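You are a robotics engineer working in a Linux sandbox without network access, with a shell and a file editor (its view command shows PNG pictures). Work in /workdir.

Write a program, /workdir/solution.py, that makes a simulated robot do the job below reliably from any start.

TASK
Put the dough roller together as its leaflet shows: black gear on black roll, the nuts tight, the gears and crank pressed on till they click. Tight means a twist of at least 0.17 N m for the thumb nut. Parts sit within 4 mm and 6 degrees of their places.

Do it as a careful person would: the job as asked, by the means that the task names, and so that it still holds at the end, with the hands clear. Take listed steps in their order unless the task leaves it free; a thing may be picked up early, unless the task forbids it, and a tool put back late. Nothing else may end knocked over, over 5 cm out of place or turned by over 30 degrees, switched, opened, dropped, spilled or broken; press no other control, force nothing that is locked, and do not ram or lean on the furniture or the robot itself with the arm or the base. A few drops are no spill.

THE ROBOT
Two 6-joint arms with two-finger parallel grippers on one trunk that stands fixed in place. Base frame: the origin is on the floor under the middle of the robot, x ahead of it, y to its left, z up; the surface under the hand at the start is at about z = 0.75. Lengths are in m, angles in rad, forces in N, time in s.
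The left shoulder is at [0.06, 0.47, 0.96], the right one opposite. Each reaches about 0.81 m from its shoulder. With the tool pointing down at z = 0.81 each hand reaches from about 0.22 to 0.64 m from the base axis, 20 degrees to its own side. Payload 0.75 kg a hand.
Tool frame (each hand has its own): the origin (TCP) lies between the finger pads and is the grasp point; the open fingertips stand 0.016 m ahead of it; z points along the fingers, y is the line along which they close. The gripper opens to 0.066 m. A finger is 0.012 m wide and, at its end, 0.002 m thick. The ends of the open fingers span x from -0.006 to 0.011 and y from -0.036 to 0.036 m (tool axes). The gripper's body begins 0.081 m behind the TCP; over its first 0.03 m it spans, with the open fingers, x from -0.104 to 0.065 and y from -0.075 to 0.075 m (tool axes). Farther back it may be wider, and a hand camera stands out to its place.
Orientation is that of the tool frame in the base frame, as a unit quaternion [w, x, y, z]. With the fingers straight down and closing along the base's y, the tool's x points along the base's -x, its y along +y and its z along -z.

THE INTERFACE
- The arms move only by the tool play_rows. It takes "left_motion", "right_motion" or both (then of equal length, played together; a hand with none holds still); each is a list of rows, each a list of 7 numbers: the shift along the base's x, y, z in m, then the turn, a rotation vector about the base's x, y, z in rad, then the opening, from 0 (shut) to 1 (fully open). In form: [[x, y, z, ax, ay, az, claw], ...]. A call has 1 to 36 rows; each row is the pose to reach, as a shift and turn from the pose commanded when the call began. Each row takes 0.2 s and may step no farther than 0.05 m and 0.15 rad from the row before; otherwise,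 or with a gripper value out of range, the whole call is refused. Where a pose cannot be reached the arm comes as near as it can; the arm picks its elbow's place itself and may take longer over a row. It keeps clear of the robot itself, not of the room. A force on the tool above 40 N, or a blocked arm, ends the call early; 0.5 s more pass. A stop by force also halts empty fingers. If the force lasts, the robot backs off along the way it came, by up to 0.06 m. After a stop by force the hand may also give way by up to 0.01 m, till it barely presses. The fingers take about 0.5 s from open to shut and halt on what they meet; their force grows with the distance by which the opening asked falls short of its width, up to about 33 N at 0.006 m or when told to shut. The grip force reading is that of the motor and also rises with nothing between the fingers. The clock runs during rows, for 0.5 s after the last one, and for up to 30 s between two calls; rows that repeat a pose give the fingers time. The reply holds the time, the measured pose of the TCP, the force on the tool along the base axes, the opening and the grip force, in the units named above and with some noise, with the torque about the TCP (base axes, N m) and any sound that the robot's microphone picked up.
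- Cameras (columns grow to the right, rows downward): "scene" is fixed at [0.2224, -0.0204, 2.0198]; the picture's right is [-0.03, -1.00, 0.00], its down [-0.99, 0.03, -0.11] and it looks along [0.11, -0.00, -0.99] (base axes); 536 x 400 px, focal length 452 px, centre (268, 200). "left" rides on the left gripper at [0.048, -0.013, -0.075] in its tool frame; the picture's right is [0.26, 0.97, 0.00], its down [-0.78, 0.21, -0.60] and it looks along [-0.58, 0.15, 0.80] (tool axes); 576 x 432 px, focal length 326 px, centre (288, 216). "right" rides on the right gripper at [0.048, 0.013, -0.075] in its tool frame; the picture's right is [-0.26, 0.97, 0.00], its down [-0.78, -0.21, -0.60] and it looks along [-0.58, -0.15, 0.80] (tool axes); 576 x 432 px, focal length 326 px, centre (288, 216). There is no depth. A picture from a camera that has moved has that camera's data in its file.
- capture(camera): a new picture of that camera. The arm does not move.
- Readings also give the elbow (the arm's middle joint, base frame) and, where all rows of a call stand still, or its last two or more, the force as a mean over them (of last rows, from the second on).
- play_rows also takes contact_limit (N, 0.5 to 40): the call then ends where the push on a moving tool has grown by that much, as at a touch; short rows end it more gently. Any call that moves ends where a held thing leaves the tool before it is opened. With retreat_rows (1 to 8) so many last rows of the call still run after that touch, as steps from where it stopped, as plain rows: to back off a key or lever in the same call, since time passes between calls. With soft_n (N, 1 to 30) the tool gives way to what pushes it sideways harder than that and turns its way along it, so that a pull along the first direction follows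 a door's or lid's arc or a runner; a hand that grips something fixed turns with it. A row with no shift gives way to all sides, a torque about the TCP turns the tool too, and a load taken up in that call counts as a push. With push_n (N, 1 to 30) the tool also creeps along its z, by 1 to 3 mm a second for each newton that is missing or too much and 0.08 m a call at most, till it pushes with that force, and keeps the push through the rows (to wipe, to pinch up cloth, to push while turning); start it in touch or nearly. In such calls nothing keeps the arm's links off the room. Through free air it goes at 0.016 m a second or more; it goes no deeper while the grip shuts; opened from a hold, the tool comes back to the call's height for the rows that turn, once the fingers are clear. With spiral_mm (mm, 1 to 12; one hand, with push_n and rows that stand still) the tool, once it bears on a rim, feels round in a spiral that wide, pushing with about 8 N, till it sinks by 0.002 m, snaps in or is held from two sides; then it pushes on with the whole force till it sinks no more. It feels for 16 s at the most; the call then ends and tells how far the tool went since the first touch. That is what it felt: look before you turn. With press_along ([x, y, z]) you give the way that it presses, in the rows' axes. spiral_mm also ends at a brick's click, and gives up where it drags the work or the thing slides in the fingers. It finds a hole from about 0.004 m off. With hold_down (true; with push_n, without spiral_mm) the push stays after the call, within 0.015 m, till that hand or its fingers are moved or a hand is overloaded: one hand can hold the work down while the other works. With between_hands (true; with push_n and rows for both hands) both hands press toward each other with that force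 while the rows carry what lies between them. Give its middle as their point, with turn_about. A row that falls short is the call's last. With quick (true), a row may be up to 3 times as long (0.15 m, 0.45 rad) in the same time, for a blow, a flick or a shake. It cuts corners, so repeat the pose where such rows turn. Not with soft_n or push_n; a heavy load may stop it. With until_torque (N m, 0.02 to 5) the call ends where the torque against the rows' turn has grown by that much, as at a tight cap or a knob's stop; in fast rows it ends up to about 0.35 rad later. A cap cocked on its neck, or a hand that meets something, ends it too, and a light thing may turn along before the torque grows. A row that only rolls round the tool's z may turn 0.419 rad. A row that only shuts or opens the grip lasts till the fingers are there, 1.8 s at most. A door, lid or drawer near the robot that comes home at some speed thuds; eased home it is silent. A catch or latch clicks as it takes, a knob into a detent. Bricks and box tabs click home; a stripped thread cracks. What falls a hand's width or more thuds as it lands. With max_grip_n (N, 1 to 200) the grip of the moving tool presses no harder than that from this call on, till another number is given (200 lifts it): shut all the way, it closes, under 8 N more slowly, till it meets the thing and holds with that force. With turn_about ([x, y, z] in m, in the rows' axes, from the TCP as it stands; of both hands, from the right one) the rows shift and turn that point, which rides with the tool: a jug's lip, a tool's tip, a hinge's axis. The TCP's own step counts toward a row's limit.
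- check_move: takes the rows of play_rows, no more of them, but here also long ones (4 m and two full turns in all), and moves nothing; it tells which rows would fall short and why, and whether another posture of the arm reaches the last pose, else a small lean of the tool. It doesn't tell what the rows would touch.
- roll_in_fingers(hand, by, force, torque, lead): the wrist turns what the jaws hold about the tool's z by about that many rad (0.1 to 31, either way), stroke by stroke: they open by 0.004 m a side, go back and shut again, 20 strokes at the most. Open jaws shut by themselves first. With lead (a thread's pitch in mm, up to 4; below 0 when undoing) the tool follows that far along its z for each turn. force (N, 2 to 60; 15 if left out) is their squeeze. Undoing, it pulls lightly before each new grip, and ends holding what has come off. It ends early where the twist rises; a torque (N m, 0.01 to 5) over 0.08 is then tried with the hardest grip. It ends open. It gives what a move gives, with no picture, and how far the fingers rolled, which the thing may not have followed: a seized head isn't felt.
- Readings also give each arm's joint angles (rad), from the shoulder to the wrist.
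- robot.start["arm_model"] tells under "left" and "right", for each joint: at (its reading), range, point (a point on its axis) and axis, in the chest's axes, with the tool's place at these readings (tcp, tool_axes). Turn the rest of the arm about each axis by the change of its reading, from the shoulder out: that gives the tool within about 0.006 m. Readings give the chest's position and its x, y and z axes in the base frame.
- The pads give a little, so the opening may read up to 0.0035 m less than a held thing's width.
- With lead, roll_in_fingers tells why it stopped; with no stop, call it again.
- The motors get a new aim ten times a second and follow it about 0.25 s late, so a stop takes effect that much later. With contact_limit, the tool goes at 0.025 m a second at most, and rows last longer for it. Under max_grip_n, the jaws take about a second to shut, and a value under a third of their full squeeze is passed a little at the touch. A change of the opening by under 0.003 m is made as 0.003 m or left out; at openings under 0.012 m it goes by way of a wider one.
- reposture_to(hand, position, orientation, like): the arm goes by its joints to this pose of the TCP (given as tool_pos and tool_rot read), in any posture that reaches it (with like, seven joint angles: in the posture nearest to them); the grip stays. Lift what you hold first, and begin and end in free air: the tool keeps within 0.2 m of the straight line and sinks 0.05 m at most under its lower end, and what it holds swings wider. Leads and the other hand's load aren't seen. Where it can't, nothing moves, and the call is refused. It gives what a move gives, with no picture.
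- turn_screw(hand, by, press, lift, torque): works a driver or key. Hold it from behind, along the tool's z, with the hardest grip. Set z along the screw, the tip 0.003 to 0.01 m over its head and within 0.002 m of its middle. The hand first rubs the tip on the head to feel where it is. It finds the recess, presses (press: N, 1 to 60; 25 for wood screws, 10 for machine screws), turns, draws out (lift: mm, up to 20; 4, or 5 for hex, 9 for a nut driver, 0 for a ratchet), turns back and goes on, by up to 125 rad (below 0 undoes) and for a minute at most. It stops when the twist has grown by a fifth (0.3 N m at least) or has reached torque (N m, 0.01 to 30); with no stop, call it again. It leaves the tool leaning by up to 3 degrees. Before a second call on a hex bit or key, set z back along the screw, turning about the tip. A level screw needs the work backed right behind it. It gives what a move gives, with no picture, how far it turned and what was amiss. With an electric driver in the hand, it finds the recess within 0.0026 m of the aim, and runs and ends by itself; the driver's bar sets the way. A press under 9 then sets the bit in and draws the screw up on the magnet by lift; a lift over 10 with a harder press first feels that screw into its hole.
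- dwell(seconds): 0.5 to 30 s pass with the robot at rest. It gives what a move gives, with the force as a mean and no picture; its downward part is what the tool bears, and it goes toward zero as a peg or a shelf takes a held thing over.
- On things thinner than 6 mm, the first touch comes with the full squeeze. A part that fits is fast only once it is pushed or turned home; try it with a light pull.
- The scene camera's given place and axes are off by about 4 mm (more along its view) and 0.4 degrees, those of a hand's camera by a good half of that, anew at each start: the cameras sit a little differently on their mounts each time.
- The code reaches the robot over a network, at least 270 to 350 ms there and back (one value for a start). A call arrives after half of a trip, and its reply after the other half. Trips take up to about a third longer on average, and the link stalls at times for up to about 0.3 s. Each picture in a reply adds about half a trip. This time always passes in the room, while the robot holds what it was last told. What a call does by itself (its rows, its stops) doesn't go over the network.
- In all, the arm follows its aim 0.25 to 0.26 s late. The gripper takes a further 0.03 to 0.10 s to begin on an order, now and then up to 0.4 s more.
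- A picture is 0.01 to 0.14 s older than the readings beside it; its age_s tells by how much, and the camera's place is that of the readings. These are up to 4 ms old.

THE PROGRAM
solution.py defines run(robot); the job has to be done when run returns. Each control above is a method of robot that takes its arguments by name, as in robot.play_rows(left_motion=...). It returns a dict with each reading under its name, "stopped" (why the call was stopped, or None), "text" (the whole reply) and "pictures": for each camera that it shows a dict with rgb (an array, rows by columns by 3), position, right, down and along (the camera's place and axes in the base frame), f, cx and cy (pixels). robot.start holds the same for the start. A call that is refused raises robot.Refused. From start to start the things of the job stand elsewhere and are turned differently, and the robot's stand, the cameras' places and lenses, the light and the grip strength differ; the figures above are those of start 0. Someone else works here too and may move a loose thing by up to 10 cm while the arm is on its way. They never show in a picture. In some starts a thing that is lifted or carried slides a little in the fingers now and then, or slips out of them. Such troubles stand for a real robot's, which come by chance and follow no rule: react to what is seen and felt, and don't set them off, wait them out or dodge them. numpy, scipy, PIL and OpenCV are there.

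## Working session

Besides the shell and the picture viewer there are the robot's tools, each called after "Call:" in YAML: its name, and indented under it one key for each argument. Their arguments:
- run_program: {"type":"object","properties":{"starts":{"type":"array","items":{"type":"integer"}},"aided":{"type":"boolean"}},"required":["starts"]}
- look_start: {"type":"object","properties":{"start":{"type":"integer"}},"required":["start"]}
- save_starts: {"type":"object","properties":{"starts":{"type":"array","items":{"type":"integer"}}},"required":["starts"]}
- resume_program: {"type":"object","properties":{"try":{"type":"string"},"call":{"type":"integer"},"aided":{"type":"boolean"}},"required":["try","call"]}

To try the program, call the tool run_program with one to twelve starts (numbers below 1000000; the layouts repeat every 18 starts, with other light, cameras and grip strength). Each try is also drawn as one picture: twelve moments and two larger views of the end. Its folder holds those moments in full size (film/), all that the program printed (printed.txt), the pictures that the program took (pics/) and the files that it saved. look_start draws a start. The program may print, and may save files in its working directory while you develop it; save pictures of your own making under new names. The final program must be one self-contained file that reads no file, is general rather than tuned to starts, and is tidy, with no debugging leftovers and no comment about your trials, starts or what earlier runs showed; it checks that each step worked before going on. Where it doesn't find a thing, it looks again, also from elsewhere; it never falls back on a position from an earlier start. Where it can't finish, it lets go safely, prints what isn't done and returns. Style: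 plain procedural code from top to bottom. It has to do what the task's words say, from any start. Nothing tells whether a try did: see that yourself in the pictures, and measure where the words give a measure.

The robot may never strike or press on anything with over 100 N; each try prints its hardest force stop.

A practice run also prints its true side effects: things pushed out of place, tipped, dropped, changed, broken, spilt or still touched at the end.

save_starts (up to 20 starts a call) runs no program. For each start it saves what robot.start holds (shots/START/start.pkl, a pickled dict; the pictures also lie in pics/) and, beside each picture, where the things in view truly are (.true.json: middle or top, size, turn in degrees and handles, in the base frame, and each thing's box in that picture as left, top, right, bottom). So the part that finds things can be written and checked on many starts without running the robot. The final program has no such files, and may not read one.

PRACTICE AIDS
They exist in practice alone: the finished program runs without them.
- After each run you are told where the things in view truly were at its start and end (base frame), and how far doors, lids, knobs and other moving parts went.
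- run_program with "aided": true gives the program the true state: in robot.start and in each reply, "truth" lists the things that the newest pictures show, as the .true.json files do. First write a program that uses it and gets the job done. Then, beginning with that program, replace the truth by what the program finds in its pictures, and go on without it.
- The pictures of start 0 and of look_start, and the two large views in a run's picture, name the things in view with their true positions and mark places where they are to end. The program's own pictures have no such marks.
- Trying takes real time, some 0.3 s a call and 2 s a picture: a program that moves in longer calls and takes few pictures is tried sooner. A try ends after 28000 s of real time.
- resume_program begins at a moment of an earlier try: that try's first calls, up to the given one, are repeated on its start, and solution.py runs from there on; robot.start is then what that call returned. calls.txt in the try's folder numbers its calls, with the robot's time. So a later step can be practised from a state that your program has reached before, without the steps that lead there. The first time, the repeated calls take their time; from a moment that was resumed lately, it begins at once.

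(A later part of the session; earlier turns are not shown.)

View /workdir/pics/m1.png

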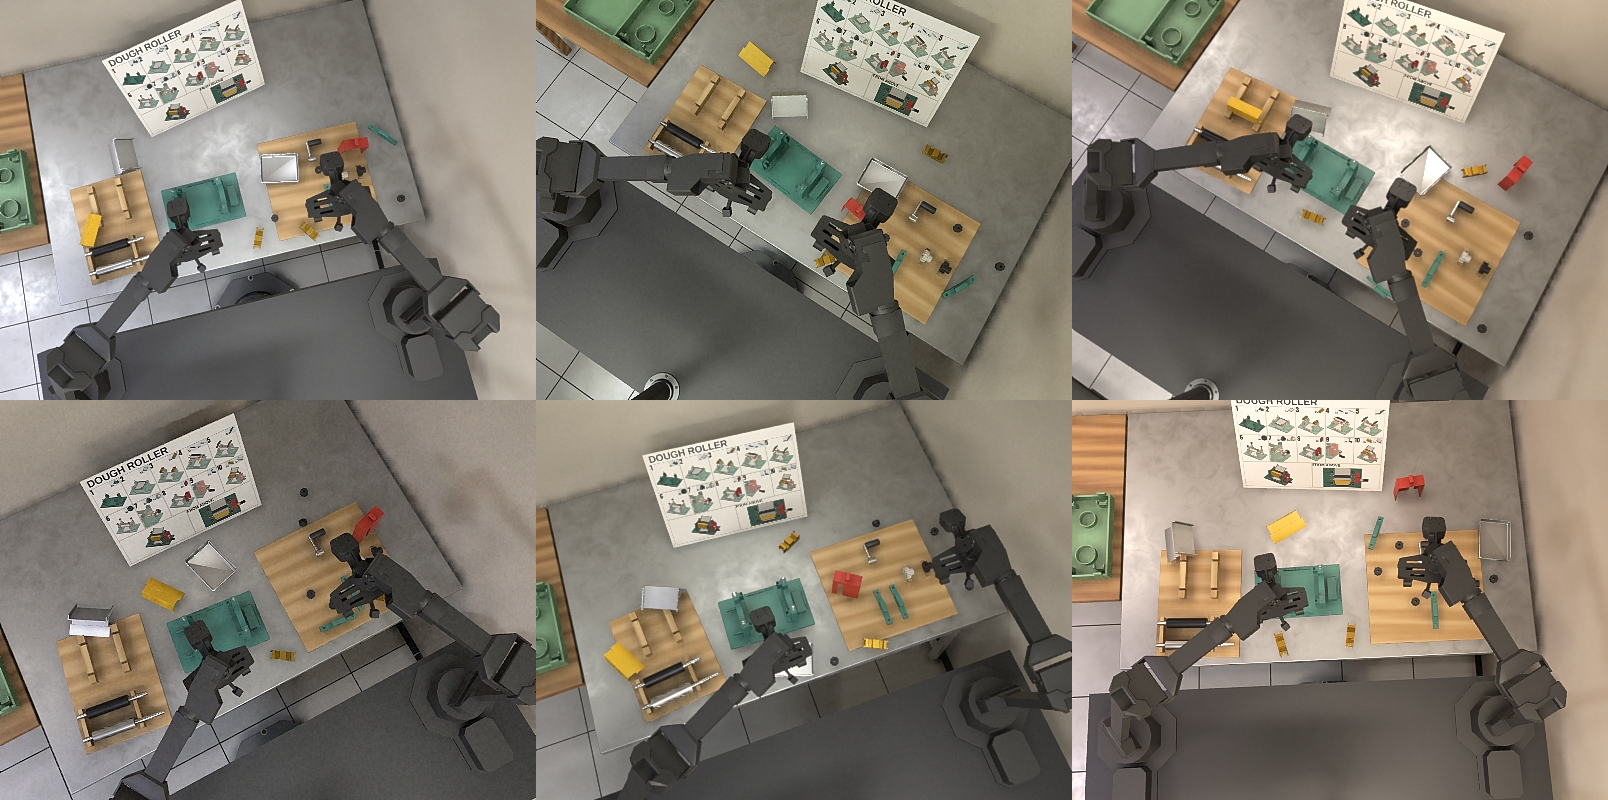

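View /workdir/pics/m2.png

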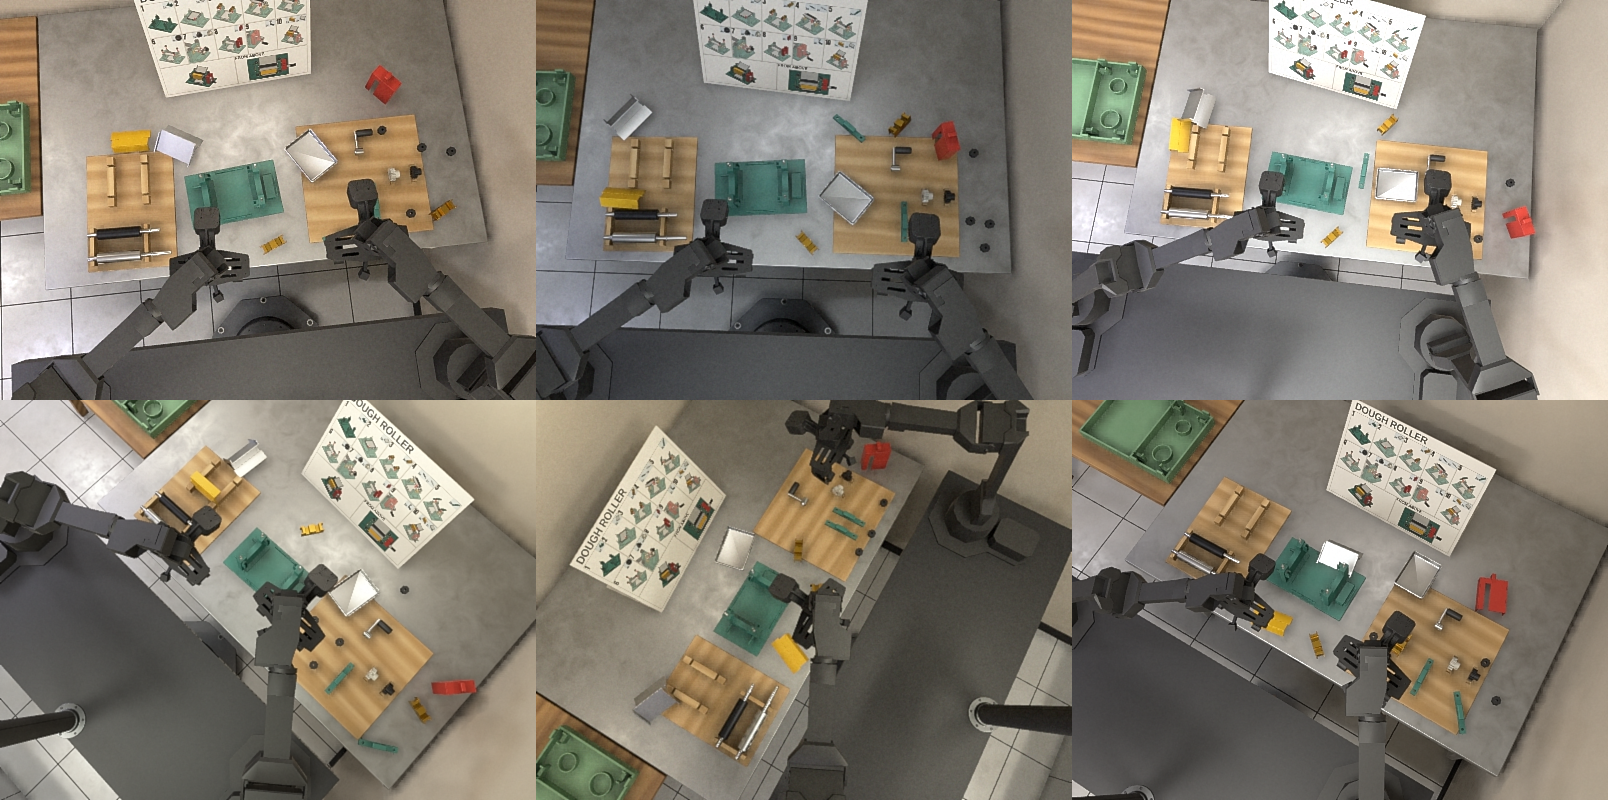

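```bash
cd /workdir; cat > list_truth2.py <<'E'
import json,glob,sys,pickle,collections
D=collections.defaultdict(list)
for s in range(18):
    T={}
    for c in ['scene','left','right']:
        d=json.load(open(f'shots/{s}/pics/000_{c}.true.json'))
        for t in d['things']:
            T[(t['name'],tuple(t['centre']))]=t
    for k in sorted(T):
        t=T[k]; D[t['name']].append(f"{s}:({t['centre'][0]:.3f},{t['centre'][1]:.3f},{t['centre'][2]:.3f}) y{t['yaw']:.0f} t{t['tilt']}")
for n in D:
    print(n); print('  '+' | '.join(D[n]))
E
python3 list_truth2.py
```

```text
bearing block
  0:(0.306,0.051,0.763) y67 t0 | 0:(0.375,-0.245,0.771) y-90 t0 | 1:(0.544,-0.229,0.771) y-164 t0 | 1:(0.760,-0.348,0.763) y41 t0 | 2:(0.303,-0.220,0.771) y-153 t0 | 2:(0.304,-0.066,0.763) y-55 t0 | 3:(0.369,-0.018,0.763) y92 t0 | 3:(0.693,-0.333,0.769) y-24 t14 | 4:(0.350,-0.205,0.770) y-16 t12 | 4:(0.734,-0.387,0.763) y29 t0 | 5:(0.360,0.015,0.763) y-136 t0 | 5:(0.565,-0.516,0.771) y176 t0 | 6:(0.342,-0.260,0.771) y123 t0 | 6:(0.359,-0.096,0.763) y68 t0 | 7:(0.290,-0.178,0.771) y-128 t0 | 7:(0.724,-0.286,0.763) y4 t0 | 8:(0.330,0.008,0.763) y-171 t0 | 8:(0.679,-0.317,0.763) y41 t0 | 9:(0.360,-0.144,0.763) y147 t0 | 9:(0.366,-0.484,0.771) y-37 t0 | 10:(0.328,-0.285,0.769) y-25 t16 | 10:(0.714,-0.163,0.763) y28 t0 | 11:(0.295,0.095,0.763) y104 t0 | 11:(0.311,-0.104,0.763) y81 t0 | 12:(0.400,-0.057,0.763) y22 t0 | 12:(0.442,-0.523,0.767) y-153 t7 | 13:(0.410,-0.090,0.763) y-46 t0 | 13:(0.746,-0.337,0.766) y49 t24 | 14:(0.302,-0.158,0.763) y-132 t0 | 14:(0.663,-0.288,0.763) y50 t0 | 15:(0.462,-0.660,0.763) y164 t0 | 15:(0.641,-0.084,0.763) y56 t0 | 16:(0.336,-0.106,0.763) y122 t0 | 16:(0.455,-0.172,0.771) y26 t0 | 17:(0.357,-0.161,0.763) y138 t0 | 17:(0.474,-0.359,0.771) y85 t0
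clamp bar
  0:(0.325,-0.482,0.768) y82 t0 | 0:(0.375,-0.350,0.768) y-90 t0 | 1:(0.475,-0.350,0.768) y-90 t0 | 1:(0.644,-0.514,0.766) y-117 t10 | 2:(0.373,-0.356,0.768) y-90 t0 | 2:(0.399,-0.250,0.768) y-73 t0 | 3:(0.385,-0.156,0.768) y78 t0 | 3:(0.442,-0.326,0.768) y-87 t0 | 4:(0.309,-0.516,0.768) y-108 t0 | 4:(0.375,-0.400,0.768) y-90 t0 | 5:(0.322,-0.565,0.760) y-6 t0 | 5:(0.452,-0.371,0.768) y-91 t0 | 6:(0.425,-0.350,0.768) y-90 t0 | 6:(0.600,-0.577,0.760) y-48 t0 | 7:(0.375,-0.350,0.768) y-90 t0 | 7:(0.425,-0.530,0.764) y-120 t7 | 8:(0.252,-0.258,0.758) y172 t90 | 8:(0.375,-0.350,0.768) y-90 t0 | 9:(0.371,-0.324,0.768) y-4 t0 | 9:(0.425,-0.400,0.768) y-90 t0 | 10:(0.425,-0.400,0.768) y-90 t0 | 10:(0.425,-0.350,0.768) y-90 t0 | 11:(0.375,-0.350,0.768) y-90 t0 | 11:(0.616,-0.194,0.768) y-110 t8 | 12:(0.410,-0.244,0.768) y-166 t0 | 12:(0.483,-0.345,0.768) y-90 t0 | 13:(0.475,-0.350,0.768) y-90 t0 | 13:(0.734,-0.198,0.766) y138 t8 | 14:(0.375,-0.450,0.768) y-90 t0 | 14:(0.512,-0.231,0.760) y86 t0 | 15:(0.311,-0.641,0.764) y-149 t5 | 15:(0.372,-0.441,0.768) y-90 t0 | 16:(0.375,-0.350,0.768) y-90 t0 | 16:(0.375,-0.300,0.768) y-90 t0 | 17:(0.391,-0.580,0.768) y125 t0 | 17:(0.425,-0.450,0.768) y-90 t0
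drive roll
  0:(0.327,0.353,0.779) y175 t90 | 1:(0.420,0.324,0.779) y-177 t90 | 2:(0.315,0.316,0.779) y-176 t90 | 3:(0.368,0.317,0.779) y180 t90 | 4:(0.303,0.274,0.779) y-180 t90 | 5:(0.368,0.274,0.779) y-179 t90 | 6:(0.377,0.331,0.779) y-176 t90 | 7:(0.315,0.334,0.779) y-178 t90 | 8:(0.321,0.319,0.779) y-176 t90 | 9:(0.387,0.310,0.779) y172 t90 | 10:(0.379,0.259,0.779) y-174 t90 | 11:(0.303,0.334,0.779) y178 t90 | 12:(0.411,0.321,0.779) y178 t90 | 13:(0.408,0.338,0.779) y-179 t90 | 14:(0.322,0.236,0.779) y-178 t90 | 15:(0.334,0.224,0.779) y-178 t90 | 16:(0.303,0.315,0.779) y-180 t90 | 17:(0.387,0.231,0.779) y-179 t90
feed chute
  0:(0.594,0.238,0.778) y112 t70 | 1:(0.663,0.420,0.785) y119 t53 | 2:(0.563,0.331,0.803) y-87 t1 | 3:(0.386,0.169,0.781) y-13 t43 | 4:(0.607,0.282,0.774) y127 t65 | 5:(0.670,0.274,0.769) y-60 t74 | 6:(0.724,0.278,0.765) y-178 t68 | 7:(0.633,0.162,0.765) y124 t68 | 8:(0.581,0.172,0.769) y107 t74 | 9:(0.691,0.279,0.769) y-121 t74 | 10:(0.665,0.236,0.782) y65 t48 | 11:(0.612,0.388,0.775) y-171 t69 | 12:(0.706,0.173,0.769) y60 t62 | 13:(0.747,0.424,0.769) y-40 t74 | 14:(0.649,0.297,0.775) y-6 t60 | 15:(0.668,0.228,0.769) y-6 t74 | 16:(0.584,0.409,0.776) y65 t69 | 17:(0.618,-0.085,0.771) y95 t60
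finger guard
  0:(0.631,0.026,0.752) y146 t64 | 1:(0.572,0.438,0.756) y15 t73 | 2:(0.671,0.253,0.752) y-99 t64 | 3:(0.526,0.197,0.762) y-169 t60 | 4:(0.310,-0.059,0.752) y117 t64 | 5:(0.602,0.377,0.756) y-3 t73 | 6:(0.508,0.416,0.772) y155 t40 | 7:(0.705,0.325,0.752) y-100 t64 | 8:(0.494,0.331,0.788) y-86 t2 | 9:(0.671,0.073,0.752) y37 t64 | 10:(0.517,0.392,0.756) y30 t73 | 11:(0.651,0.074,0.752) y-62 t64 | 12:(0.730,0.306,0.752) y88 t64 | 13:(0.514,0.410,0.772) y88 t41 | 14:(0.561,0.342,0.756) y5 t73 | 15:(0.507,0.229,0.788) y-88 t2 | 16:(0.322,0.106,0.752) y157 t64 | 17:(0.356,-0.012,0.752) y98 t64
flour catcher
  0:(0.514,-0.195,0.767) y61 t0 | 1:(0.722,-0.203,0.766) y77 t6 | 2:(0.623,-0.127,0.764) y-14 t5 | 3:(0.627,-0.169,0.767) y-67 t0 | 4:(0.518,-0.230,0.767) y-166 t0 | 5:(0.722,-0.234,0.764) y-175 t6 | 6:(0.564,-0.214,0.767) y-11 t0 | 7:(0.570,-0.196,0.767) y-178 t0 | 8:(0.608,-0.197,0.767) y73 t0 | 9:(0.681,-0.084,0.759) y106 t0 | 10:(0.365,-0.050,0.759) y162 t0 | 11:(0.577,-0.543,0.763) y-96 t5 | 12:(0.631,-0.186,0.767) y-58 t0 | 13:(0.534,-0.192,0.767) y-38 t0 | 14:(0.476,-0.332,0.767) y-179 t0 | 15:(0.582,-0.305,0.767) y79 t0 | 16:(0.629,-0.086,0.759) y-168 t0 | 17:(0.676,-0.305,0.766) y88 t6
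gear cover
  0:(0.592,-0.579,0.766) y-127 t90 | 1:(0.554,-0.582,0.806) y93 t0 | 2:(0.293,-0.457,0.814) y155 t0 | 3:(0.589,-0.437,0.814) y172 t0 | 4:(0.685,-0.594,0.806) y-176 t0 | 5:(0.491,-0.609,0.806) y89 t0 | 6:(0.569,-0.453,0.814) y-5 t0 | 7:(0.440,-0.181,0.814) y-10 t0 | 8:(0.717,-0.415,0.806) y-101 t0 | 9:(0.571,-0.525,0.814) y-163 t0 | 10:(0.509,-0.267,0.814) y147 t0 | 11:(0.738,-0.296,0.806) y7 t0 | 12:(0.801,-0.405,0.806) y131 t0 | 13:(0.689,-0.451,0.814) y104 t0 | 14:(0.398,-0.682,0.806) y112 t0 | 15:(0.565,-0.674,0.806) y49 t0 | 16:(0.396,-0.556,0.806) y125 t0 | 17:(0.732,-0.510,0.766) y-78 t90
idler roll
  0:(0.390,0.361,0.779) y175 t90 | 1:(0.481,0.341,0.779) y-177 t90 | 2:(0.376,0.334,0.779) y-176 t90 | 3:(0.430,0.330,0.779) y180 t90 | 4:(0.365,0.289,0.779) y-180 t90 | 5:(0.430,0.289,0.779) y-179 t90 | 6:(0.438,0.349,0.779) y-176 t90 | 7:(0.376,0.350,0.779) y-178 t90 | 8:(0.382,0.337,0.779) y-176 t90 | 9:(0.450,0.316,0.779) y172 t90 | 10:(0.439,0.280,0.779) y-174 t90 | 11:(0.366,0.346,0.779) y178 t90 | 12:(0.473,0.333,0.779) y178 t90 | 13:(0.469,0.353,0.779) y-178 t90 | 14:(0.384,0.252,0.779) y-178 t90 | 15:(0.396,0.240,0.779) y-178 t90 | 16:(0.365,0.330,0.779) y-180 t90 | 17:(0.448,0.246,0.779) y-179 t90
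roller frame
  0:(0.452,0.040,0.807) y-89 t0 | 1:(0.577,0.015,0.807) y-84 t0 | 2:(0.462,0.050,0.807) y-88 t0 | 3:(0.525,0.040,0.807) y-90 t0 | 4:(0.467,-0.006,0.807) y-85 t0 | 5:(0.522,-0.029,0.807) y-84 t0 | 6:(0.510,0.052,0.807) y-89 t0 | 7:(0.464,0.044,0.807) y-96 t0 | 8:(0.458,0.047,0.807) y-90 t0 | 9:(0.504,-0.018,0.807) y-95 t0 | 10:(0.522,-0.027,0.807) y-92 t0 | 11:(0.447,0.042,0.807) y-89 t0 | 12:(0.548,0.035,0.807) y-85 t0 | 13:(0.557,0.042,0.807) y-86 t0 | 14:(0.455,-0.066,0.807) y-95 t0 | 15:(0.460,-0.084,0.807) y-89 t0 | 16:(0.475,0.040,0.807) y-90 t0 | 17:(0.524,-0.055,0.807) y-90 t0
thumb nut
  0:(0.303,-0.224,0.766) y-46 t0 | 0:(0.307,-0.123,0.758) y148 t0 | 0:(0.587,-0.400,0.766) y174 t0 | 0:(0.664,-0.347,0.758) y-6 t0 | 1:(0.388,-0.322,0.766) y41 t0 | 1:(0.439,-0.049,0.758) y56 t0 | 1:(0.453,-0.387,0.766) y-83 t0 | 1:(0.630,-0.401,0.766) y94 t0 | 2:(0.403,-0.546,0.758) y-1 t0 | 2:(0.407,-0.133,0.758) y-23 t0 | 2:(0.466,-0.372,0.766) y117 t0 | 2:(0.663,-0.441,0.758) y-162 t0 | 3:(0.353,-0.080,0.758) y-33 t0 | 3:(0.505,-0.115,0.762) y-11 t90 | 3:(0.545,-0.284,0.766) y141 t0 | 3:(0.679,-0.481,0.762) y4 t90 | 4:(0.280,-0.645,0.758) y-167 t0 | 4:(0.293,-0.257,0.766) y-89 t0 | 4:(0.393,-0.609,0.758) y147 t0 | 4:(0.516,-0.458,0.766) y-58 t0 | 5:(0.356,-0.275,0.762) y-123 t42 | 5:(0.416,-0.566,0.758) y39 t0 | 5:(0.432,-0.326,0.766) y14 t0 | 5:(0.565,-0.448,0.766) y-154 t0 | 6:(0.358,-0.420,0.766) y-98 t0 | 6:(0.379,-0.575,0.758) y39 t0 | 6:(0.409,-0.162,0.766) y140 t0 | 6:(0.530,-0.337,0.766) y-137 t0 | 7:(0.368,-0.282,0.766) y-73 t0 | 7:(0.431,-0.286,0.766) y91 t0 | 7:(0.534,-0.599,0.758) y148 t0 | 7:(0.564,-0.446,0.766) y-22 t0 | 8:(0.302,-0.538,0.758) y-98 t0 | 8:(0.392,-0.292,0.766) y111 t0 | 8:(0.446,-0.222,0.766) y-157 t0 | 8:(0.591,-0.533,0.758) y-52 t0 |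 9:(0.419,-0.334,0.766) y20 t0 | 9:(0.475,-0.294,0.766) y-80 t0 | 9:(0.674,-0.378,0.761) y-29 t42 | 9:(0.757,-0.427,0.758) y11 t0 | 10:(0.322,-0.162,0.758) y21 t0 | 10:(0.400,-0.615,0.758) y-109 t0 | 10:(0.600,-0.593,0.758) y52 t0 | 10:(0.684,-0.436,0.762) y83 t90 | 11:(0.401,-0.296,0.766) y28 t0 | 11:(0.460,-0.530,0.758) y62 t0 | 11:(0.496,-0.193,0.766) y-74 t0 | 11:(0.572,-0.260,0.766) y81 t0 | 12:(0.443,-0.435,0.766) y-88 t0 | 12:(0.603,-0.577,0.758) y-108 t0 | 12:(0.621,-0.494,0.766) y-18 t0 | 12:(0.682,-0.392,0.766) y-180 t0 | 13:(0.412,-0.565,0.758) y56 t0 | 13:(0.477,-0.580,0.758) y62 t0 | 13:(0.483,-0.529,0.758) y164 t0 | 13:(0.672,-0.543,0.758) y90 t0 | 14:(0.266,-0.555,0.758) y-65 t0 | 14:(0.276,-0.436,0.760) y-170 t15 | 14:(0.343,-0.581,0.766) y-116 t0 | 14:(0.522,-0.670,0.758) y167 t0 | 15:(0.347,-0.363,0.766) y-57 t0 | 15:(0.443,-0.279,0.766) y177 t0 | 15:(0.446,-0.373,0.766) y-143 t0 | 15:(0.694,-0.407,0.758) y-94 t0 | 16:(0.287,-0.333,0.766) y142 t0 | 16:(0.293,-0.261,0.766) y-29 t0 | 16:(0.302,-0.444,0.766) y20 t0 | 16:(0.510,-0.580,0.758) y48 t0 | 17:(0.308,-0.391,0.758) y-51 t0 | 17:(0.455,-0.284,0.766) y-45 t0 | 17:(0.467,-0.650,0.758) y12 t0 | 17:(0.543,-0.580,0.766) y-97 t0
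white roll gear
  0:(0.445,-0.410,0.775) y-180 t90 | 1:(0.545,-0.410,0.775) y180 t90 | 2:(0.444,-0.415,0.775) y-180 t90 | 3:(0.515,-0.382,0.775) y-177 t90 | 4:(0.445,-0.460,0.775) y180 t90 | 5:(0.521,-0.432,0.775) y179 t90 | 6:(0.495,-0.410,0.775) y-180 t90 | 7:(0.445,-0.410,0.775) y-180 t90 | 8:(0.445,-0.410,0.775) y180 t90 | 9:(0.495,-0.460,0.775) y180 t90 | 10:(0.495,-0.460,0.775) y180 t90 | 11:(0.445,-0.410,0.775) y180 t90 | 12:(0.553,-0.405,0.775) y180 t90 | 13:(0.545,-0.410,0.775) y180 t90 | 14:(0.445,-0.510,0.775) y180 t90 | 15:(0.442,-0.501,0.775) y-180 t90 | 16:(0.445,-0.410,0.775) y-180 t90 | 17:(0.495,-0.510,0.775) y180 t90
```

```bash
mkdir -p /workdir/dev; cd /workdir; cat > dev/base0.py <<'E'
import numpy as np, json, pickle, os
from scipy.spatial.transform import Rotation as Rot
from PIL import Image

def qmat(q):
    return Rot.from_quat([q[1], q[2], q[3], q[0]]).as_matrix()
def mquat(R):
    x, y, z, w = Rot.from_matrix(R).as_quat()
    return [float(w), float(x), float(y), float(z)]
def rv(v):
    return Rot.from_rotvec(v).as_matrix()
DOWN = np.diag([-1., 1., -1.])
CAM = {'left': (np.array([0.048, -0.013, -0.075]), np.array([[0.26, 0.97, 0], [-0.78, 0.21, -0.6], [-0.58, 0.15, 0.8]]).T),
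       'right': (np.array([0.048, 0.013, -0.075]), np.array([[-0.26, 0.97, 0], [-0.78, -0.21, -0.6], [-0.58, -0.15, 0.8]]).T)}
S = {}
def init(robot):
    S['r'] = robot
    S['last'] = robot.start
    for h in ('left', 'right'):
        S[h] = [np.array(robot.start[h + '_tool_pos']), qmat(robot.start[h + '_tool_rot']), 1.0]
def pose(h):
    return np.array(S['last'][h + '_tool_pos']), qmat(S['last'][h + '_tool_rot'])
def goto(h, p, R=None, g=None, step=0.04, astep=0.13, hold=0, **kw):
    p0, R0, g0 = S[h]
    R = R0 if R is None else R
    g = g0 if g is None else g
    d = np.array(p) - p0
    w = Rot.from_matrix(R @ R0.T).as_rotvec()
    n = int(max(1, np.ceil(np.linalg.norm(d) / step), np.ceil(np.linalg.norm(w) / astep)))
    rows = [[*map(float, d * k / n), *map(float, w * k / n), g] for k in range(1, n + 1)]
    rows += [rows[-1]] * hold
    r = S['r'].play_rows(**{h + '_motion': rows}, **kw)
    S[h] = [np.array(p, float), R, g]
    S['last'] = r
    return r
def brief(h):
    r = S['last']; p, R = pose(h)
    print(h, 't', r['clock'], 'err', np.round((p - S[h][0]) * 1000, 1), 'rot', np.round(np.degrees(Rot.from_matrix(R @ S[h][1].T).as_rotvec()), 1), 'F', r[h + '_contact_force'], 'T', r[h+'_torque'], 'w', r[h + '_gripper_width'], 'gf', r[h + '_grasp_force'], r['stopped'])
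E
cat > dev/e1.py <<'E'
def run(robot):
    init(robot)
    print(list(robot.start.keys()))
    r = goto('right', [0.3, -0.4, 1.05], DOWN)
    print(r['text']); print(list(r.keys()), list(r['pictures'].keys()))
    r = robot.capture(camera='scene')
    print(r['text'], list(r.keys()))
    for (x, y, z, pitch) in [(0.55, 0.04, 1.0, 0.3), (0.62, 0.13, 0.95, 0.6), (0.62, 0.0, 0.95, 0.6), (0.65, 0.13, 0.88, 0.6), (0.65, 0.0, 0.88, 0.6)]:
        R = rv([0, 0, -0.2]) @ rv([0, -pitch, 0]) @ DOWN
        goto('left', [x, y, z], R, 1.0)
        brief('left')
        r = robot.capture(camera='left')
    print(robot.check_move(left_motion=[[0.5, 0, 0, 0, 0, 0, 1]]))
    print(robot.dwell(seconds=1))
E
cat dev/base0.py dev/e1.py > solution.py
```

```text
(no output)
```

Call:
run_program:
  starts: [0]
  aided: true

```text
start 0: the program ran to its end; ended at 17 s after 14 calls; force stops 0; side effects: none; picture: runs/003_start0/film.png
truly, at the start (base frame, m): roller frame middle [0.452, 0.04, 0.807], turned -89.0 degrees; flour catcher middle [0.514, -0.195, 0.767], turned 61.0 degrees; finger guard middle [0.631, 0.026, 0.752], turned 146.0 degrees; feed chute middle [0.594, 0.238, 0.778], turned 112.0 degrees; bearing block middle [0.306, 0.051, 0.763], turned 67.0 degrees; clamp bar middle [0.325, -0.482, 0.768], turned 82.0 degrees; bearing block middle [0.375, -0.245, 0.771], turned -90.0 degrees; clamp bar middle [0.375, -0.35, 0.768], turned -90.0 degrees; drive roll middle [0.327, 0.353, 0.779], turned 175.0 degrees; idler roll middle [0.39, 0.361, 0.779], turned 175.0 degrees; gear cover middle [0.592, -0.579, 0.766], turned -127.0 degrees; thumb nut middle [0.664, -0.347, 0.758], turned -6.0 degrees; thumb nut middle [0.303, -0.224, 0.766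], turned -46.0 degrees; thumb nut middle [0.307, -0.123, 0.758], turned 148.0 degrees; thumb nut middle [0.587, -0.4, 0.766], turned 174.0 degrees; white roll gear middle [0.445, -0.41, 0.775], turned -180.0 degrees
truly, at the end (base frame, m): roller frame middle [0.452, 0.04, 0.807], turned -89.0 degrees; flour catcher middle [0.514, -0.195, 0.767], turned 61.0 degrees; finger guard middle [0.631, 0.026, 0.752], turned 146.0 degrees; feed chute middle [0.594, 0.238, 0.778], turned 112.0 degrees; bearing block middle [0.306, 0.051, 0.763], turned 67.0 degrees; clamp bar middle [0.325, -0.482, 0.768], turned 82.0 degrees; bearing block middle [0.375, -0.245, 0.771], turned -90.0 degrees; clamp bar middle [0.375, -0.35, 0.768], turned -90.0 degrees; drive roll middle [0.327, 0.353, 0.779], turned 175.0 degrees; idler roll middle [0.39, 0.361, 0.779], turned 175.0 degrees; gear cover middle [0.592, -0.579, 0.766], turned -127.0 degrees; thumb nut middle [0.664, -0.347, 0.758], turned -6.0 degrees; thumb nut middle [0.303, -0.224, 0.766], turned -46.0 degrees; thumb nut middle [0.307, -0.123, 0.758], turned 148.0 degrees; thumb nut middle [0.587, -0.4, 0.766], turned 174.0 degrees; white roll gear middle [0.445, -0.41, 0.775], turned -180.0 degrees
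, 0.0, 1.958, 0.01, 1.541, 0.278], 'right_elbow': [0.0141, -0.4831, 1.2621], 'chest position': [0.0001, -0.0001, 0.9599], 'chest axes': [[1.0, 0.0, 0.0], [0.0, 1.0, 0.0], [0.0, 0.0, 1.0]], 'truth': [{'name': 'roller frame', 'centre': [0.452, 0.04, 0.807], 'size': [0.25, 0.15, 0.114], 'yaw': -89.0, 'tilt': 0, 'foot_top_z': [0.75, 0.864]}, {'name': 'flour catcher', 'centre': [0.514, -0.195, 0.767], 'size': [0.094, 0.124, 0.018], 'yaw': 61.0, 'tilt': 0, 'foot_top_z': [0.758, 0.776]}, {'name': 'finger guard', 'centre': [0.631, 0.026, 0.752], 'size': [0.11, 0.028, 0.056], 'yaw': 146.0, 'tilt': 64, 'foot_top_z': [0.727, 0.777]}, {'name': 'feed chute', 'centre': [0.594, 0.238, 0.778], 'size': [0.11, 0.056, 0.087], 'yaw': 112.0, 'tilt': 70, 'foot_top_z': [0.724, 0.832]}, {'name': 'bearing block', 'centre': [0.306, 0.051, 0.763], 'size': [0.023, 0.07, 0.026], 'yaw': 67.0, 'tilt': 0, 'foot_top_z': [0.75, 0.776]}, {'name': 'clamp bar', 'centre': [0.325, -0.482, 0.768], 'size': [0.016, 0.11, 0.02], 'yaw': 82.0, 'tilt': 0, 'foot_top_z': [0.758, 0.778]}, {'name': 'bearing block', 'centre': [0.375, -0.245, 0.771], 'size': [0.023, 0.07, 0.026], 'yaw': -90.0, 'tilt': 0, 'foot_top_z': [0.758, 0.784]}, {'name': 'clamp bar', 'centre': [0.375, -0.35, 0.768], 'size': [0.016, 0.11, 0.02], 'yaw': -90.0, 'tilt': 0, 'foot_top_z': [0.758, 0.778]}, {'name': 'drive roll', 'centre': [0.327, 0.353, 0.779], 'size': [0.03, 0.03, 0.22], 'yaw': 175.0, 'tilt': 90, 'foot_top_z': [0.762, 0.796]}, {'name': 'idler roll', 'centre': [0.39, 0.361, 0.779], 'size': [0.03, 0.03, 0.192], 'yaw': 175.0, 'tilt': 90, 'foot_top_z': [0.762, 0.796]}, {'name': 'gear cover', 'centre': [0.592, -0.579, 0.766], 'size': [0.032, 0.078, 0.113], 'yaw': -127.0, 'tilt': 90, 'foot_top_z': [0.75, 0.781]}, {'name': 'thumb nut', 'centre':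 [0.664, -0.347, 0.758], 'size': [0.025, 0.025, 0.017], 'yaw': -6.0, 'tilt': 0, 'foot_top_z': [0.75, 0.767]}, {'name': 'thumb nut', 'centre': [0.303, -0.224, 0.766], 'size': [0.025, 0.025, 0.017], 'yaw': -46.0, 'tilt': 0, 'foot_top_z': [0.758, 0.775]}, {'name': 'thumb nut', 'centre': [0.307, -0.123, 0.758], 'size': [0.025, 0.025, 0.017], 'yaw': 148.0, 'tilt': 0, 'foot_top_z': [0.75, 0.767]}, {'name': 'thumb nut', 'centre': [0.587, -0.4, 0.766], 'size': [0.025, 0.025, 0.017], 'yaw': 174.0, 'tilt': 0, 'foot_top_z': [0.758, 0.775]}, {'name': 'white roll gear', 'centre': [0.445, -0.41, 0.775], 'size': [0.03, 0.03, 0.024], 'yaw': -180.0, 'tilt': 90, 'foot_top_z': [0.76, 0.79]}], 'pictures': {}}
```

```bash
cd /workdir; ls runs/003_start0 runs/003_start0/pics; cut -c1-700 runs/003_start0/printed.txt; cat runs/003_start0/calls.txt | cut -c1-200
```

```text
runs/003_start0:
calls.txt
film
film.png
pics
printed.txt
solution.py

runs/003_start0/pics:
000_left.json
000_left.png
000_right.json
000_right.png
000_scene.json
000_scene.png
002_scene.json
002_scene.png
004_left.json
004_left.png
006_left.json
006_left.png
009_left.json
009_left.png
011_left.json
011_left.png
014_left.json
014_left.png
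['stopped', 'text', 'clock', 'left_tool_pos', 'left_tool_rot', 'left_contact_force', 'left_torque', 'left_gripper_width', 'left_grasp_force', 'left_joint angles', 'left_elbow', 'right_tool_pos', 'right_tool_rot', 'right_contact_force', 'right_torque', 'right_gripper_width', 'right_grasp_force', 'right_joint angles', 'right_elbow', 'chest position', 'chest axes', 'truth', 'pictures', 'arm_model']
clock: 1.9
left_tool_pos: [0.3259, 0.1398, 1.0529]
left_tool_rot: [-0.003, 0.001, 1.0, 0.004]
left_contact_force: [0.7, -1.0, 1.3]
left_torque: [0.04, 0.08, 0.0]
left_gripper_width: 0.066
left_grasp_force: 0.0
left_joint angles: [0.894, 0.23, 0.0, 1.293, 0.0, 1.628, 0.89]
left_elbow: [0.139, 0.3721, 1.2391]
right_tool_pos: [0.3033, -0.397, 1.0526]
right_tool_rot: [-0.002, 0.001, 1.0, 0.004]
right_contact_force: [4.1, 0.9, 1.7]
right_torque: [0.06, -0.11, -0.01]
right_gripper_width: 0.066
right_grasp_force: 0.1
right_joint angles: [0.284, -0.346, 0.0, 1.95, 0.009, 1.539, 0.284]
right_elbow: [0.0159, -0.483, 1.262]
right joints allow a turn about the tool's z of: [2.793, -3.316]
chest position: [0.0001, -0.0001, 0.9599]
chest axes: [[1.0, 0.0, 0.0], [0.0, 1.0, 0.0], [0.0, 0.0, 1.0]]
['stopped', 'text', 'clock', 'left_tool_pos', 'left_tool_rot', 'left_contact_force', 'left_torque', 'left_gripper_width', 'left_grasp_force', 'left_joint angles', 'left_elbow', 'right_tool_pos', 'right_tool_rot', 'right_contact_force', 'right_torque', 'right_gripper_width', 'right_grasp_force', 'right_joint angles', 'right_elbow', "right joints allow a turn about the tool's z of", 'chest position', 'chest axes', 'truth', 'pictures'] []
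taken ['stopped', 'text', 'taken', 'truth', 'pictures']
left t 4.6 err [-64.7  27.   11.7] rot [0.8 5.4 2.9] F [-1.5, 1.3, -0.3] T [-0.03, 0.0, -0.01] w 0.066 gf 0.0 None
left t 7.0 err [-64.6  26.8  -6.5] rot [0.7 7.2 2.9] F [4.8, -3.2, 0.4] T [-0.02, 0.05, 0.05] w 0.066 gf 0.1 None
left t 9.3 err [-63.3  31.8  14.1] rot [-0.7  4.8  2.3] F [-2.9, 4.1, -0.8] T [-0.05, -0.04, -0.01] w 0.066 gf 0.1 None
left t 11.7 err [-66.   31.3  -7.5] rot [0.5 6.7 2.6] F [5.6, -4.0, -0.9] T [0.0, -0.01, 0.01] w 0.066 gf 0.1 None
left t 13.9 err [-63.9  36.6  13.5] rot [-0.6  4.7  2.5] F [-3.8, 3.5, 0.6] T [-0.05, -0.04, 0.03] w 0.066 gf 0.0 None
{'stopped': None, 'text': 'left hand would fall short: row 1 (row 1: joint 2 at its end (1 is at the shoulder); short by 0.499 m and 0.0 rad; no clear posture reaches the last pose from here)', 'left hand would fall short': 'row 1 (row 1: joint 2 at its end (1 is at the shoulder); short by 0.499 m and 0.0 rad; no clear posture reaches the last pose from here)', 'truth': [{'name': 'roller frame', 'centre': [0.452, 0.04, 0.807], 'size': [0.25, 0.15, 0.114], 'yaw': -89.0, 'tilt': 0, 'foot_top_z': [0.75, 0.864]}, {'name': 'flour catcher', 'centre': [0.514, -0.195, 0.767], 'size': [0.094, 0.124, 0.018], 'yaw': 61.0, 'tilt': 0, 'foot_top_z': [0.758, 0.776]}, {'name': 'finger guard', 'centre': [0.6
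{'stopped': None, 'text': 'clock: 16.7\nleft_tool_pos: [0.5855, 0.0371, 0.8904]\nleft_tool_rot: [0.252, 0.071, 0.965, -0.03]\nleft_contact_force: [-2.7, 2.5, 0.8]\nleft_mean force: [-2.15, 2.35, 0.34]\nleft_torque: [-0.02, -0.08, -0.03]\nleft_gripper_width: 0.066\nleft_grasp_force: 0.1\nleft_joint angles: [0.768, 1.168, 0.0, 0.267, -0.283, 1.278, 0.641]\nleft_elbow: [0.2749, 0.2622, 1.0229]\nright_tool_pos: [0.3009, -0.3996, 1.0518]\nright_tool_rot: [-0.004, 0.002, 1.0, 0.004]\nright_contact_force: [1.2, 1.4, 0.3]\nright_mean force: [1.68, 0.4, 0.15]\nright_torque: [-0.04, 0.01, 0.02]\nright_gripper_width: 0.066\nright_grasp_force: 0.0\nright_joint angles: [0.276, -0.353, 0.0, 1.958, 0.01, 1
1 1.9 s play_rows
2 2.4 s capture
3 4.6 s play_rows
4 4.9 s capture
5 7.0 s play_rows
6 7.4 s capture
7 9.3 s play_rows
8 9.6 s capture
9 11.7 s play_rows
10 12.0 s capture
11 13.9 s play_rows
12 14.2 s capture
13 14.8 s check_move
14 16.7 s dwell
```

```bash
cd /workdir; cat > dev/mont.py <<'E'
import sys
from PIL import Image, ImageDraw
def mont(files,out,cols=3,scale=1.0,crop=None):
    ims=[Image.open(f).convert('RGB') for f in files]
    if crop: ims=[i.crop(crop) for i in ims]
    w=int(max(i.width for i in ims)*scale);h=int(max(i.height for i in ims)*scale)
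    rows=(len(ims)+cols-1)//cols
    W=Image.new('RGB',(w*min(cols,len(ims)),h*rows))
    for k,i in enumerate(ims):
        i=i.resize((int(i.width*scale),int(i.height*scale)),Image.LANCZOS)
        ImageDraw.Draw(i).text((3,3),files[k].split('/')[-1],fill=(255,0,255))
        W.paste(i,((k%cols)*w,(k//cols)*h))
    W.save(out)
if __name__=='__main__':
    import argparse
    a=argparse.ArgumentParser();a.add_argument('f',nargs='+');a.add_argument('-c',type=int,default=3);a.add_argument('-s',type=float,default=1);a.add_argument('-o',default='/workdir/pics/m.png');a.add_argument('-b',type=int,nargs=4)
    a=a.parse_args();mont(a.f,a.o,a.c,a.s,a.b)
E
python3 dev/mont.py runs/003_start0/pics/0{04,06,09,11,14}_left.png
```

```text
(no output)
```

View /workdir/pics/m.png

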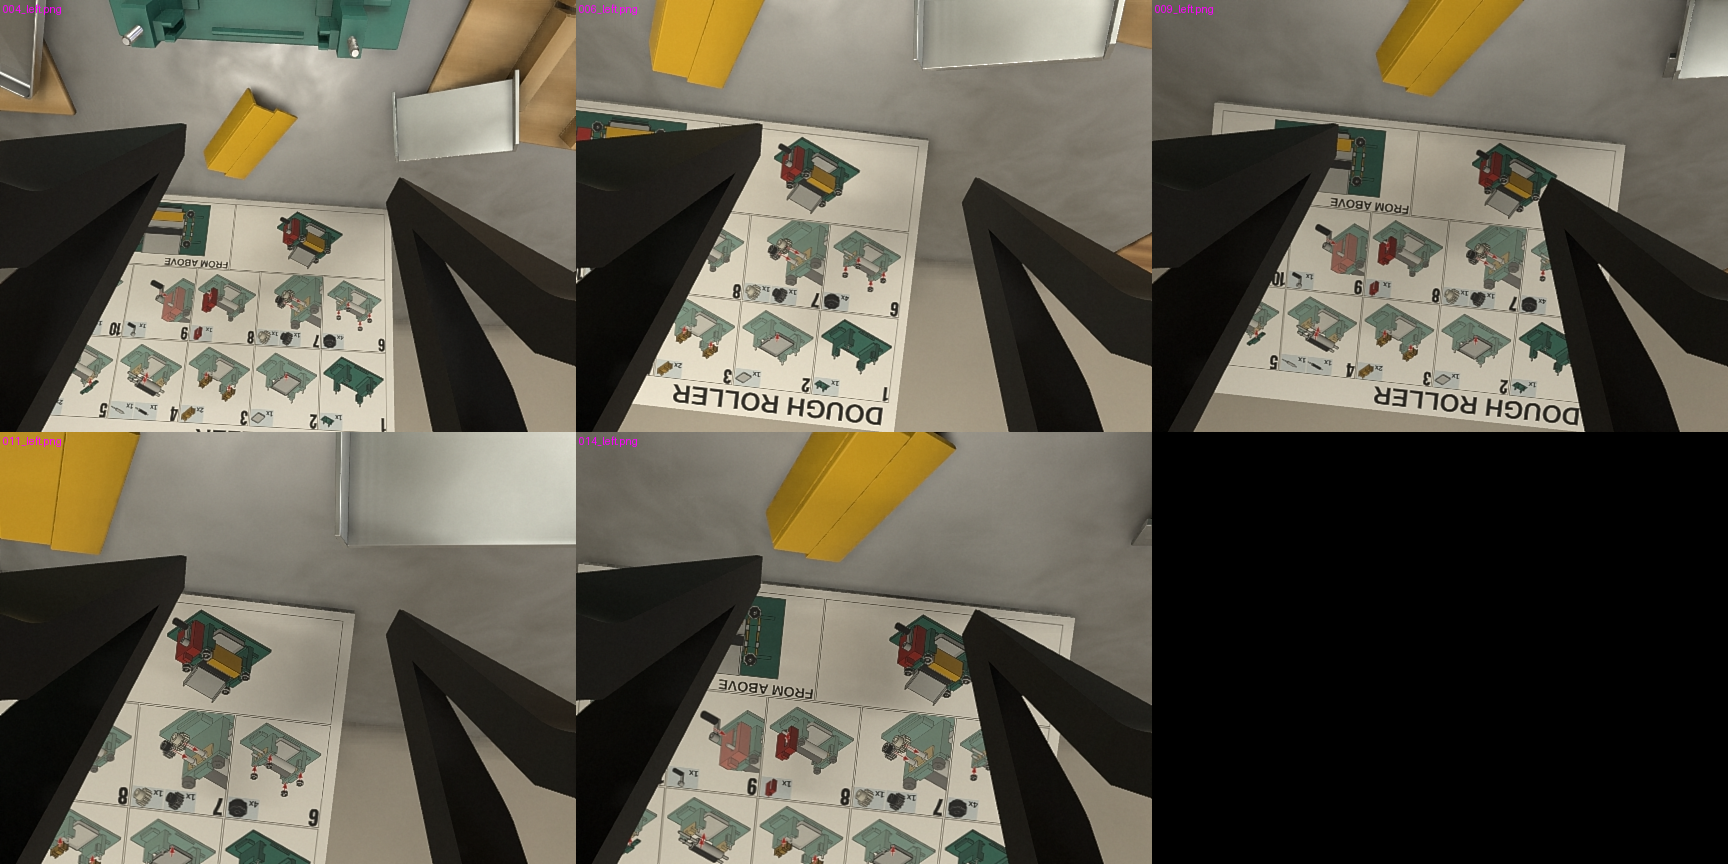

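```bash
cd /workdir; cat > dev/k0.py <<'E'
import pickle,numpy as np
from scipy.spatial.transform import Rotation as Rot
np.set_printoptions(precision=4,suppress=True)
def rv(v): return Rot.from_rotvec(v).as_matrix()
for s in (0,1,4):
  st=pickle.load(open(f'shots/{s}/start.pkl','rb'))
  for h in ('left','right'):
    m=st['arm_model'][h]
    P=np.array(m['point']);A=np.array(m['axis']);at=np.array(m['at'])
    tcp=np.array(m['tcp']);T=np.array(m['tool_axes']).T
    # undo all joints
    for j in range(6,-1,-1):
        if not A[j].any(): continue
        R=rv(-at[j]*A[j]/np.linalg.norm(A[j]))
        for k in range(j+1,7):
            P[k]=P[j]+R@(P[k]-P[j]);A[k]=R@A[k]
        tcp=P[j]+R@(tcp-P[j]);T=R@T
    print(s,h);print(np.hstack([P,A]));print(tcp,T.T.ravel())
def ray(c,u,v):
    return c['along']+c['right']*(u-c['cx'])/c['f']+c['down']*(v-c['cy'])/c['f']
def hit(c,u,v,z):
    d=ray(c,u,v);return c['position']+d*(z-c['position'][2])/d[2]
for s,pts in ((0,[(178,72),(325,70)]),(2,[(108,180),(193,90)]),(6,[(151,136),(265,82)]),(9,[(131,166),(262,104)]),(16,[(124,212),(190,96)]),(10,[(138,146),(270,118)])):
    c=pickle.load(open(f'shots/{s}/start.pkl','rb'))['pictures']['scene']
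    print(s,[hit(c,*p,0.75) for p in pts])
E
python3 dev/k0.py
```

```text
0 left
[[ 0.06    0.47   -0.048   0.      0.     -1.    ]
 [ 0.06    0.47   -0.      0.      1.      0.    ]
 [ 0.06    0.47   -0.      0.      0.      0.    ]
 [ 0.1196  0.47    0.3     0.      1.      0.    ]
 [ 0.1196  0.47    0.5     0.0001 -0.     -1.    ]
 [ 0.1195  0.47    0.6     0.0001  1.     -0.    ]
 [ 0.1195  0.47    0.7048 -0.0001 -0.0001 -1.    ]]
[0.1195 0.47   0.7998] [ 1.     -0.001   0.0008  0.001   1.     -0.0001 -0.0007  0.0001  1.    ]
0 right
[[ 0.06   -0.47   -0.0481  0.      0.      1.    ]
 [ 0.06   -0.47   -0.      0.0001  1.      0.    ]
 [ 0.06   -0.47   -0.      0.      0.      0.    ]
 [ 0.1195 -0.47    0.3     0.0001  1.      0.    ]
 [ 0.1196 -0.47    0.5    -0.0001  0.0001  1.    ]
 [ 0.1195 -0.47    0.6     0.0001  1.     -0.0001]
 [ 0.1196 -0.47    0.7047 -0.0001  0.0002  1.    ]]
[ 0.1194 -0.47    0.7997] [ 1.      0.0007  0.0009 -0.0007  1.     -0.0002 -0.0009  0.0002  1.    ]
1 left
[[ 0.06    0.47   -0.048   0.      0.     -1.    ]
 [ 0.06    0.47    0.     -0.      1.      0.    ]
 [ 0.06    0.47    0.      0.      0.      0.    ]
 [ 0.1195  0.4699  0.3    -0.      1.     -0.    ]
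 [ 0.1196  0.47    0.5001 -0.     -0.0001 -1.    ]
 [ 0.1196  0.47    0.6001  0.      1.     -0.    ]
 [ 0.1196  0.47    0.7048 -0.     -0.0001 -1.    ]]
[0.1196 0.47   0.7998] [ 1.     -0.0009  0.0008  0.0008  1.     -0.     -0.0008  0.0001  1.    ]
1 right
[[ 0.06   -0.47   -0.0481  0.      0.      1.    ]
 [ 0.06   -0.47    0.      0.      1.      0.    ]
 [ 0.06   -0.47    0.      0.      0.      0.    ]
 [ 0.1195 -0.47    0.3     0.      1.     -0.    ]
 [ 0.1195 -0.47    0.5001 -0.0001 -0.      1.    ]
 [ 0.1194 -0.47    0.6001  0.0001  1.      0.    ]
 [ 0.1195 -0.47    0.7049 -0.0002 -0.0001  1.    ]]
[ 0.1194 -0.47    0.7998] [ 1.      0.0006  0.001  -0.0006  1.      0.0001 -0.001  -0.0001  1.    ]
4 left
[[ 0.06    0.47   -0.0481  0.      0.     -1.    ]
 [ 0.06    0.47    0.      0.      1.      0.    ]
 [ 0.06    0.47    0.      0.      0.      0.    ]
 [ 0.1195  0.47    0.3     0.      1.      0.    ]
 [ 0.1195  0.4699  0.5     0.0002 -0.     -1.    ]
 [ 0.1195  0.47    0.6    -0.      1.     -0.    ]
 [ 0.1195  0.47    0.7047  0.0001 -0.     -1.    ]]
[0.1193 0.47   0.7997] [ 1.     -0.0007  0.0009  0.0007  1.     -0.     -0.0009  0.      1.    ]
4 right
[[ 0.06   -0.47   -0.048   0.      0.      1.    ]
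 [ 0.06   -0.47    0.      0.0001  1.      0.    ]
 [ 0.06   -0.47    0.      0.      0.      0.    ]
 [ 0.1195 -0.47    0.3     0.0001  1.      0.    ]
 [ 0.1195 -0.47    0.5    -0.0001  0.      1.    ]
 [ 0.1195 -0.47    0.6    -0.      1.     -0.0001]
 [ 0.1195 -0.47    0.7048  0.      0.0001  1.    ]]
[ 0.1194 -0.47    0.7998] [ 1.      0.0008  0.0008 -0.0009  1.     -0.0001 -0.0008  0.0001  1.    ]
0 [array([0.7474, 0.2267, 0.75  ]), array([ 0.7408, -0.2022,  0.75  ])]
2 [array([0.7912, 0.193 , 0.75  ]), array([ 0.7392, -0.2245,  0.75  ])]
6 [array([0.7735, 0.175 , 0.75  ]), array([ 0.8722, -0.2393,  0.75  ])]
9 [array([0.7976, 0.117 , 0.75  ]), array([ 0.7937, -0.3055,  0.75  ])]
16 [array([0.715 , 0.2039, 0.75  ]), array([ 0.7486, -0.212 ,  0.75  ])]
10 [array([0.8277, 0.1675, 0.75  ]), array([ 0.7855, -0.2446,  0.75  ])]
```

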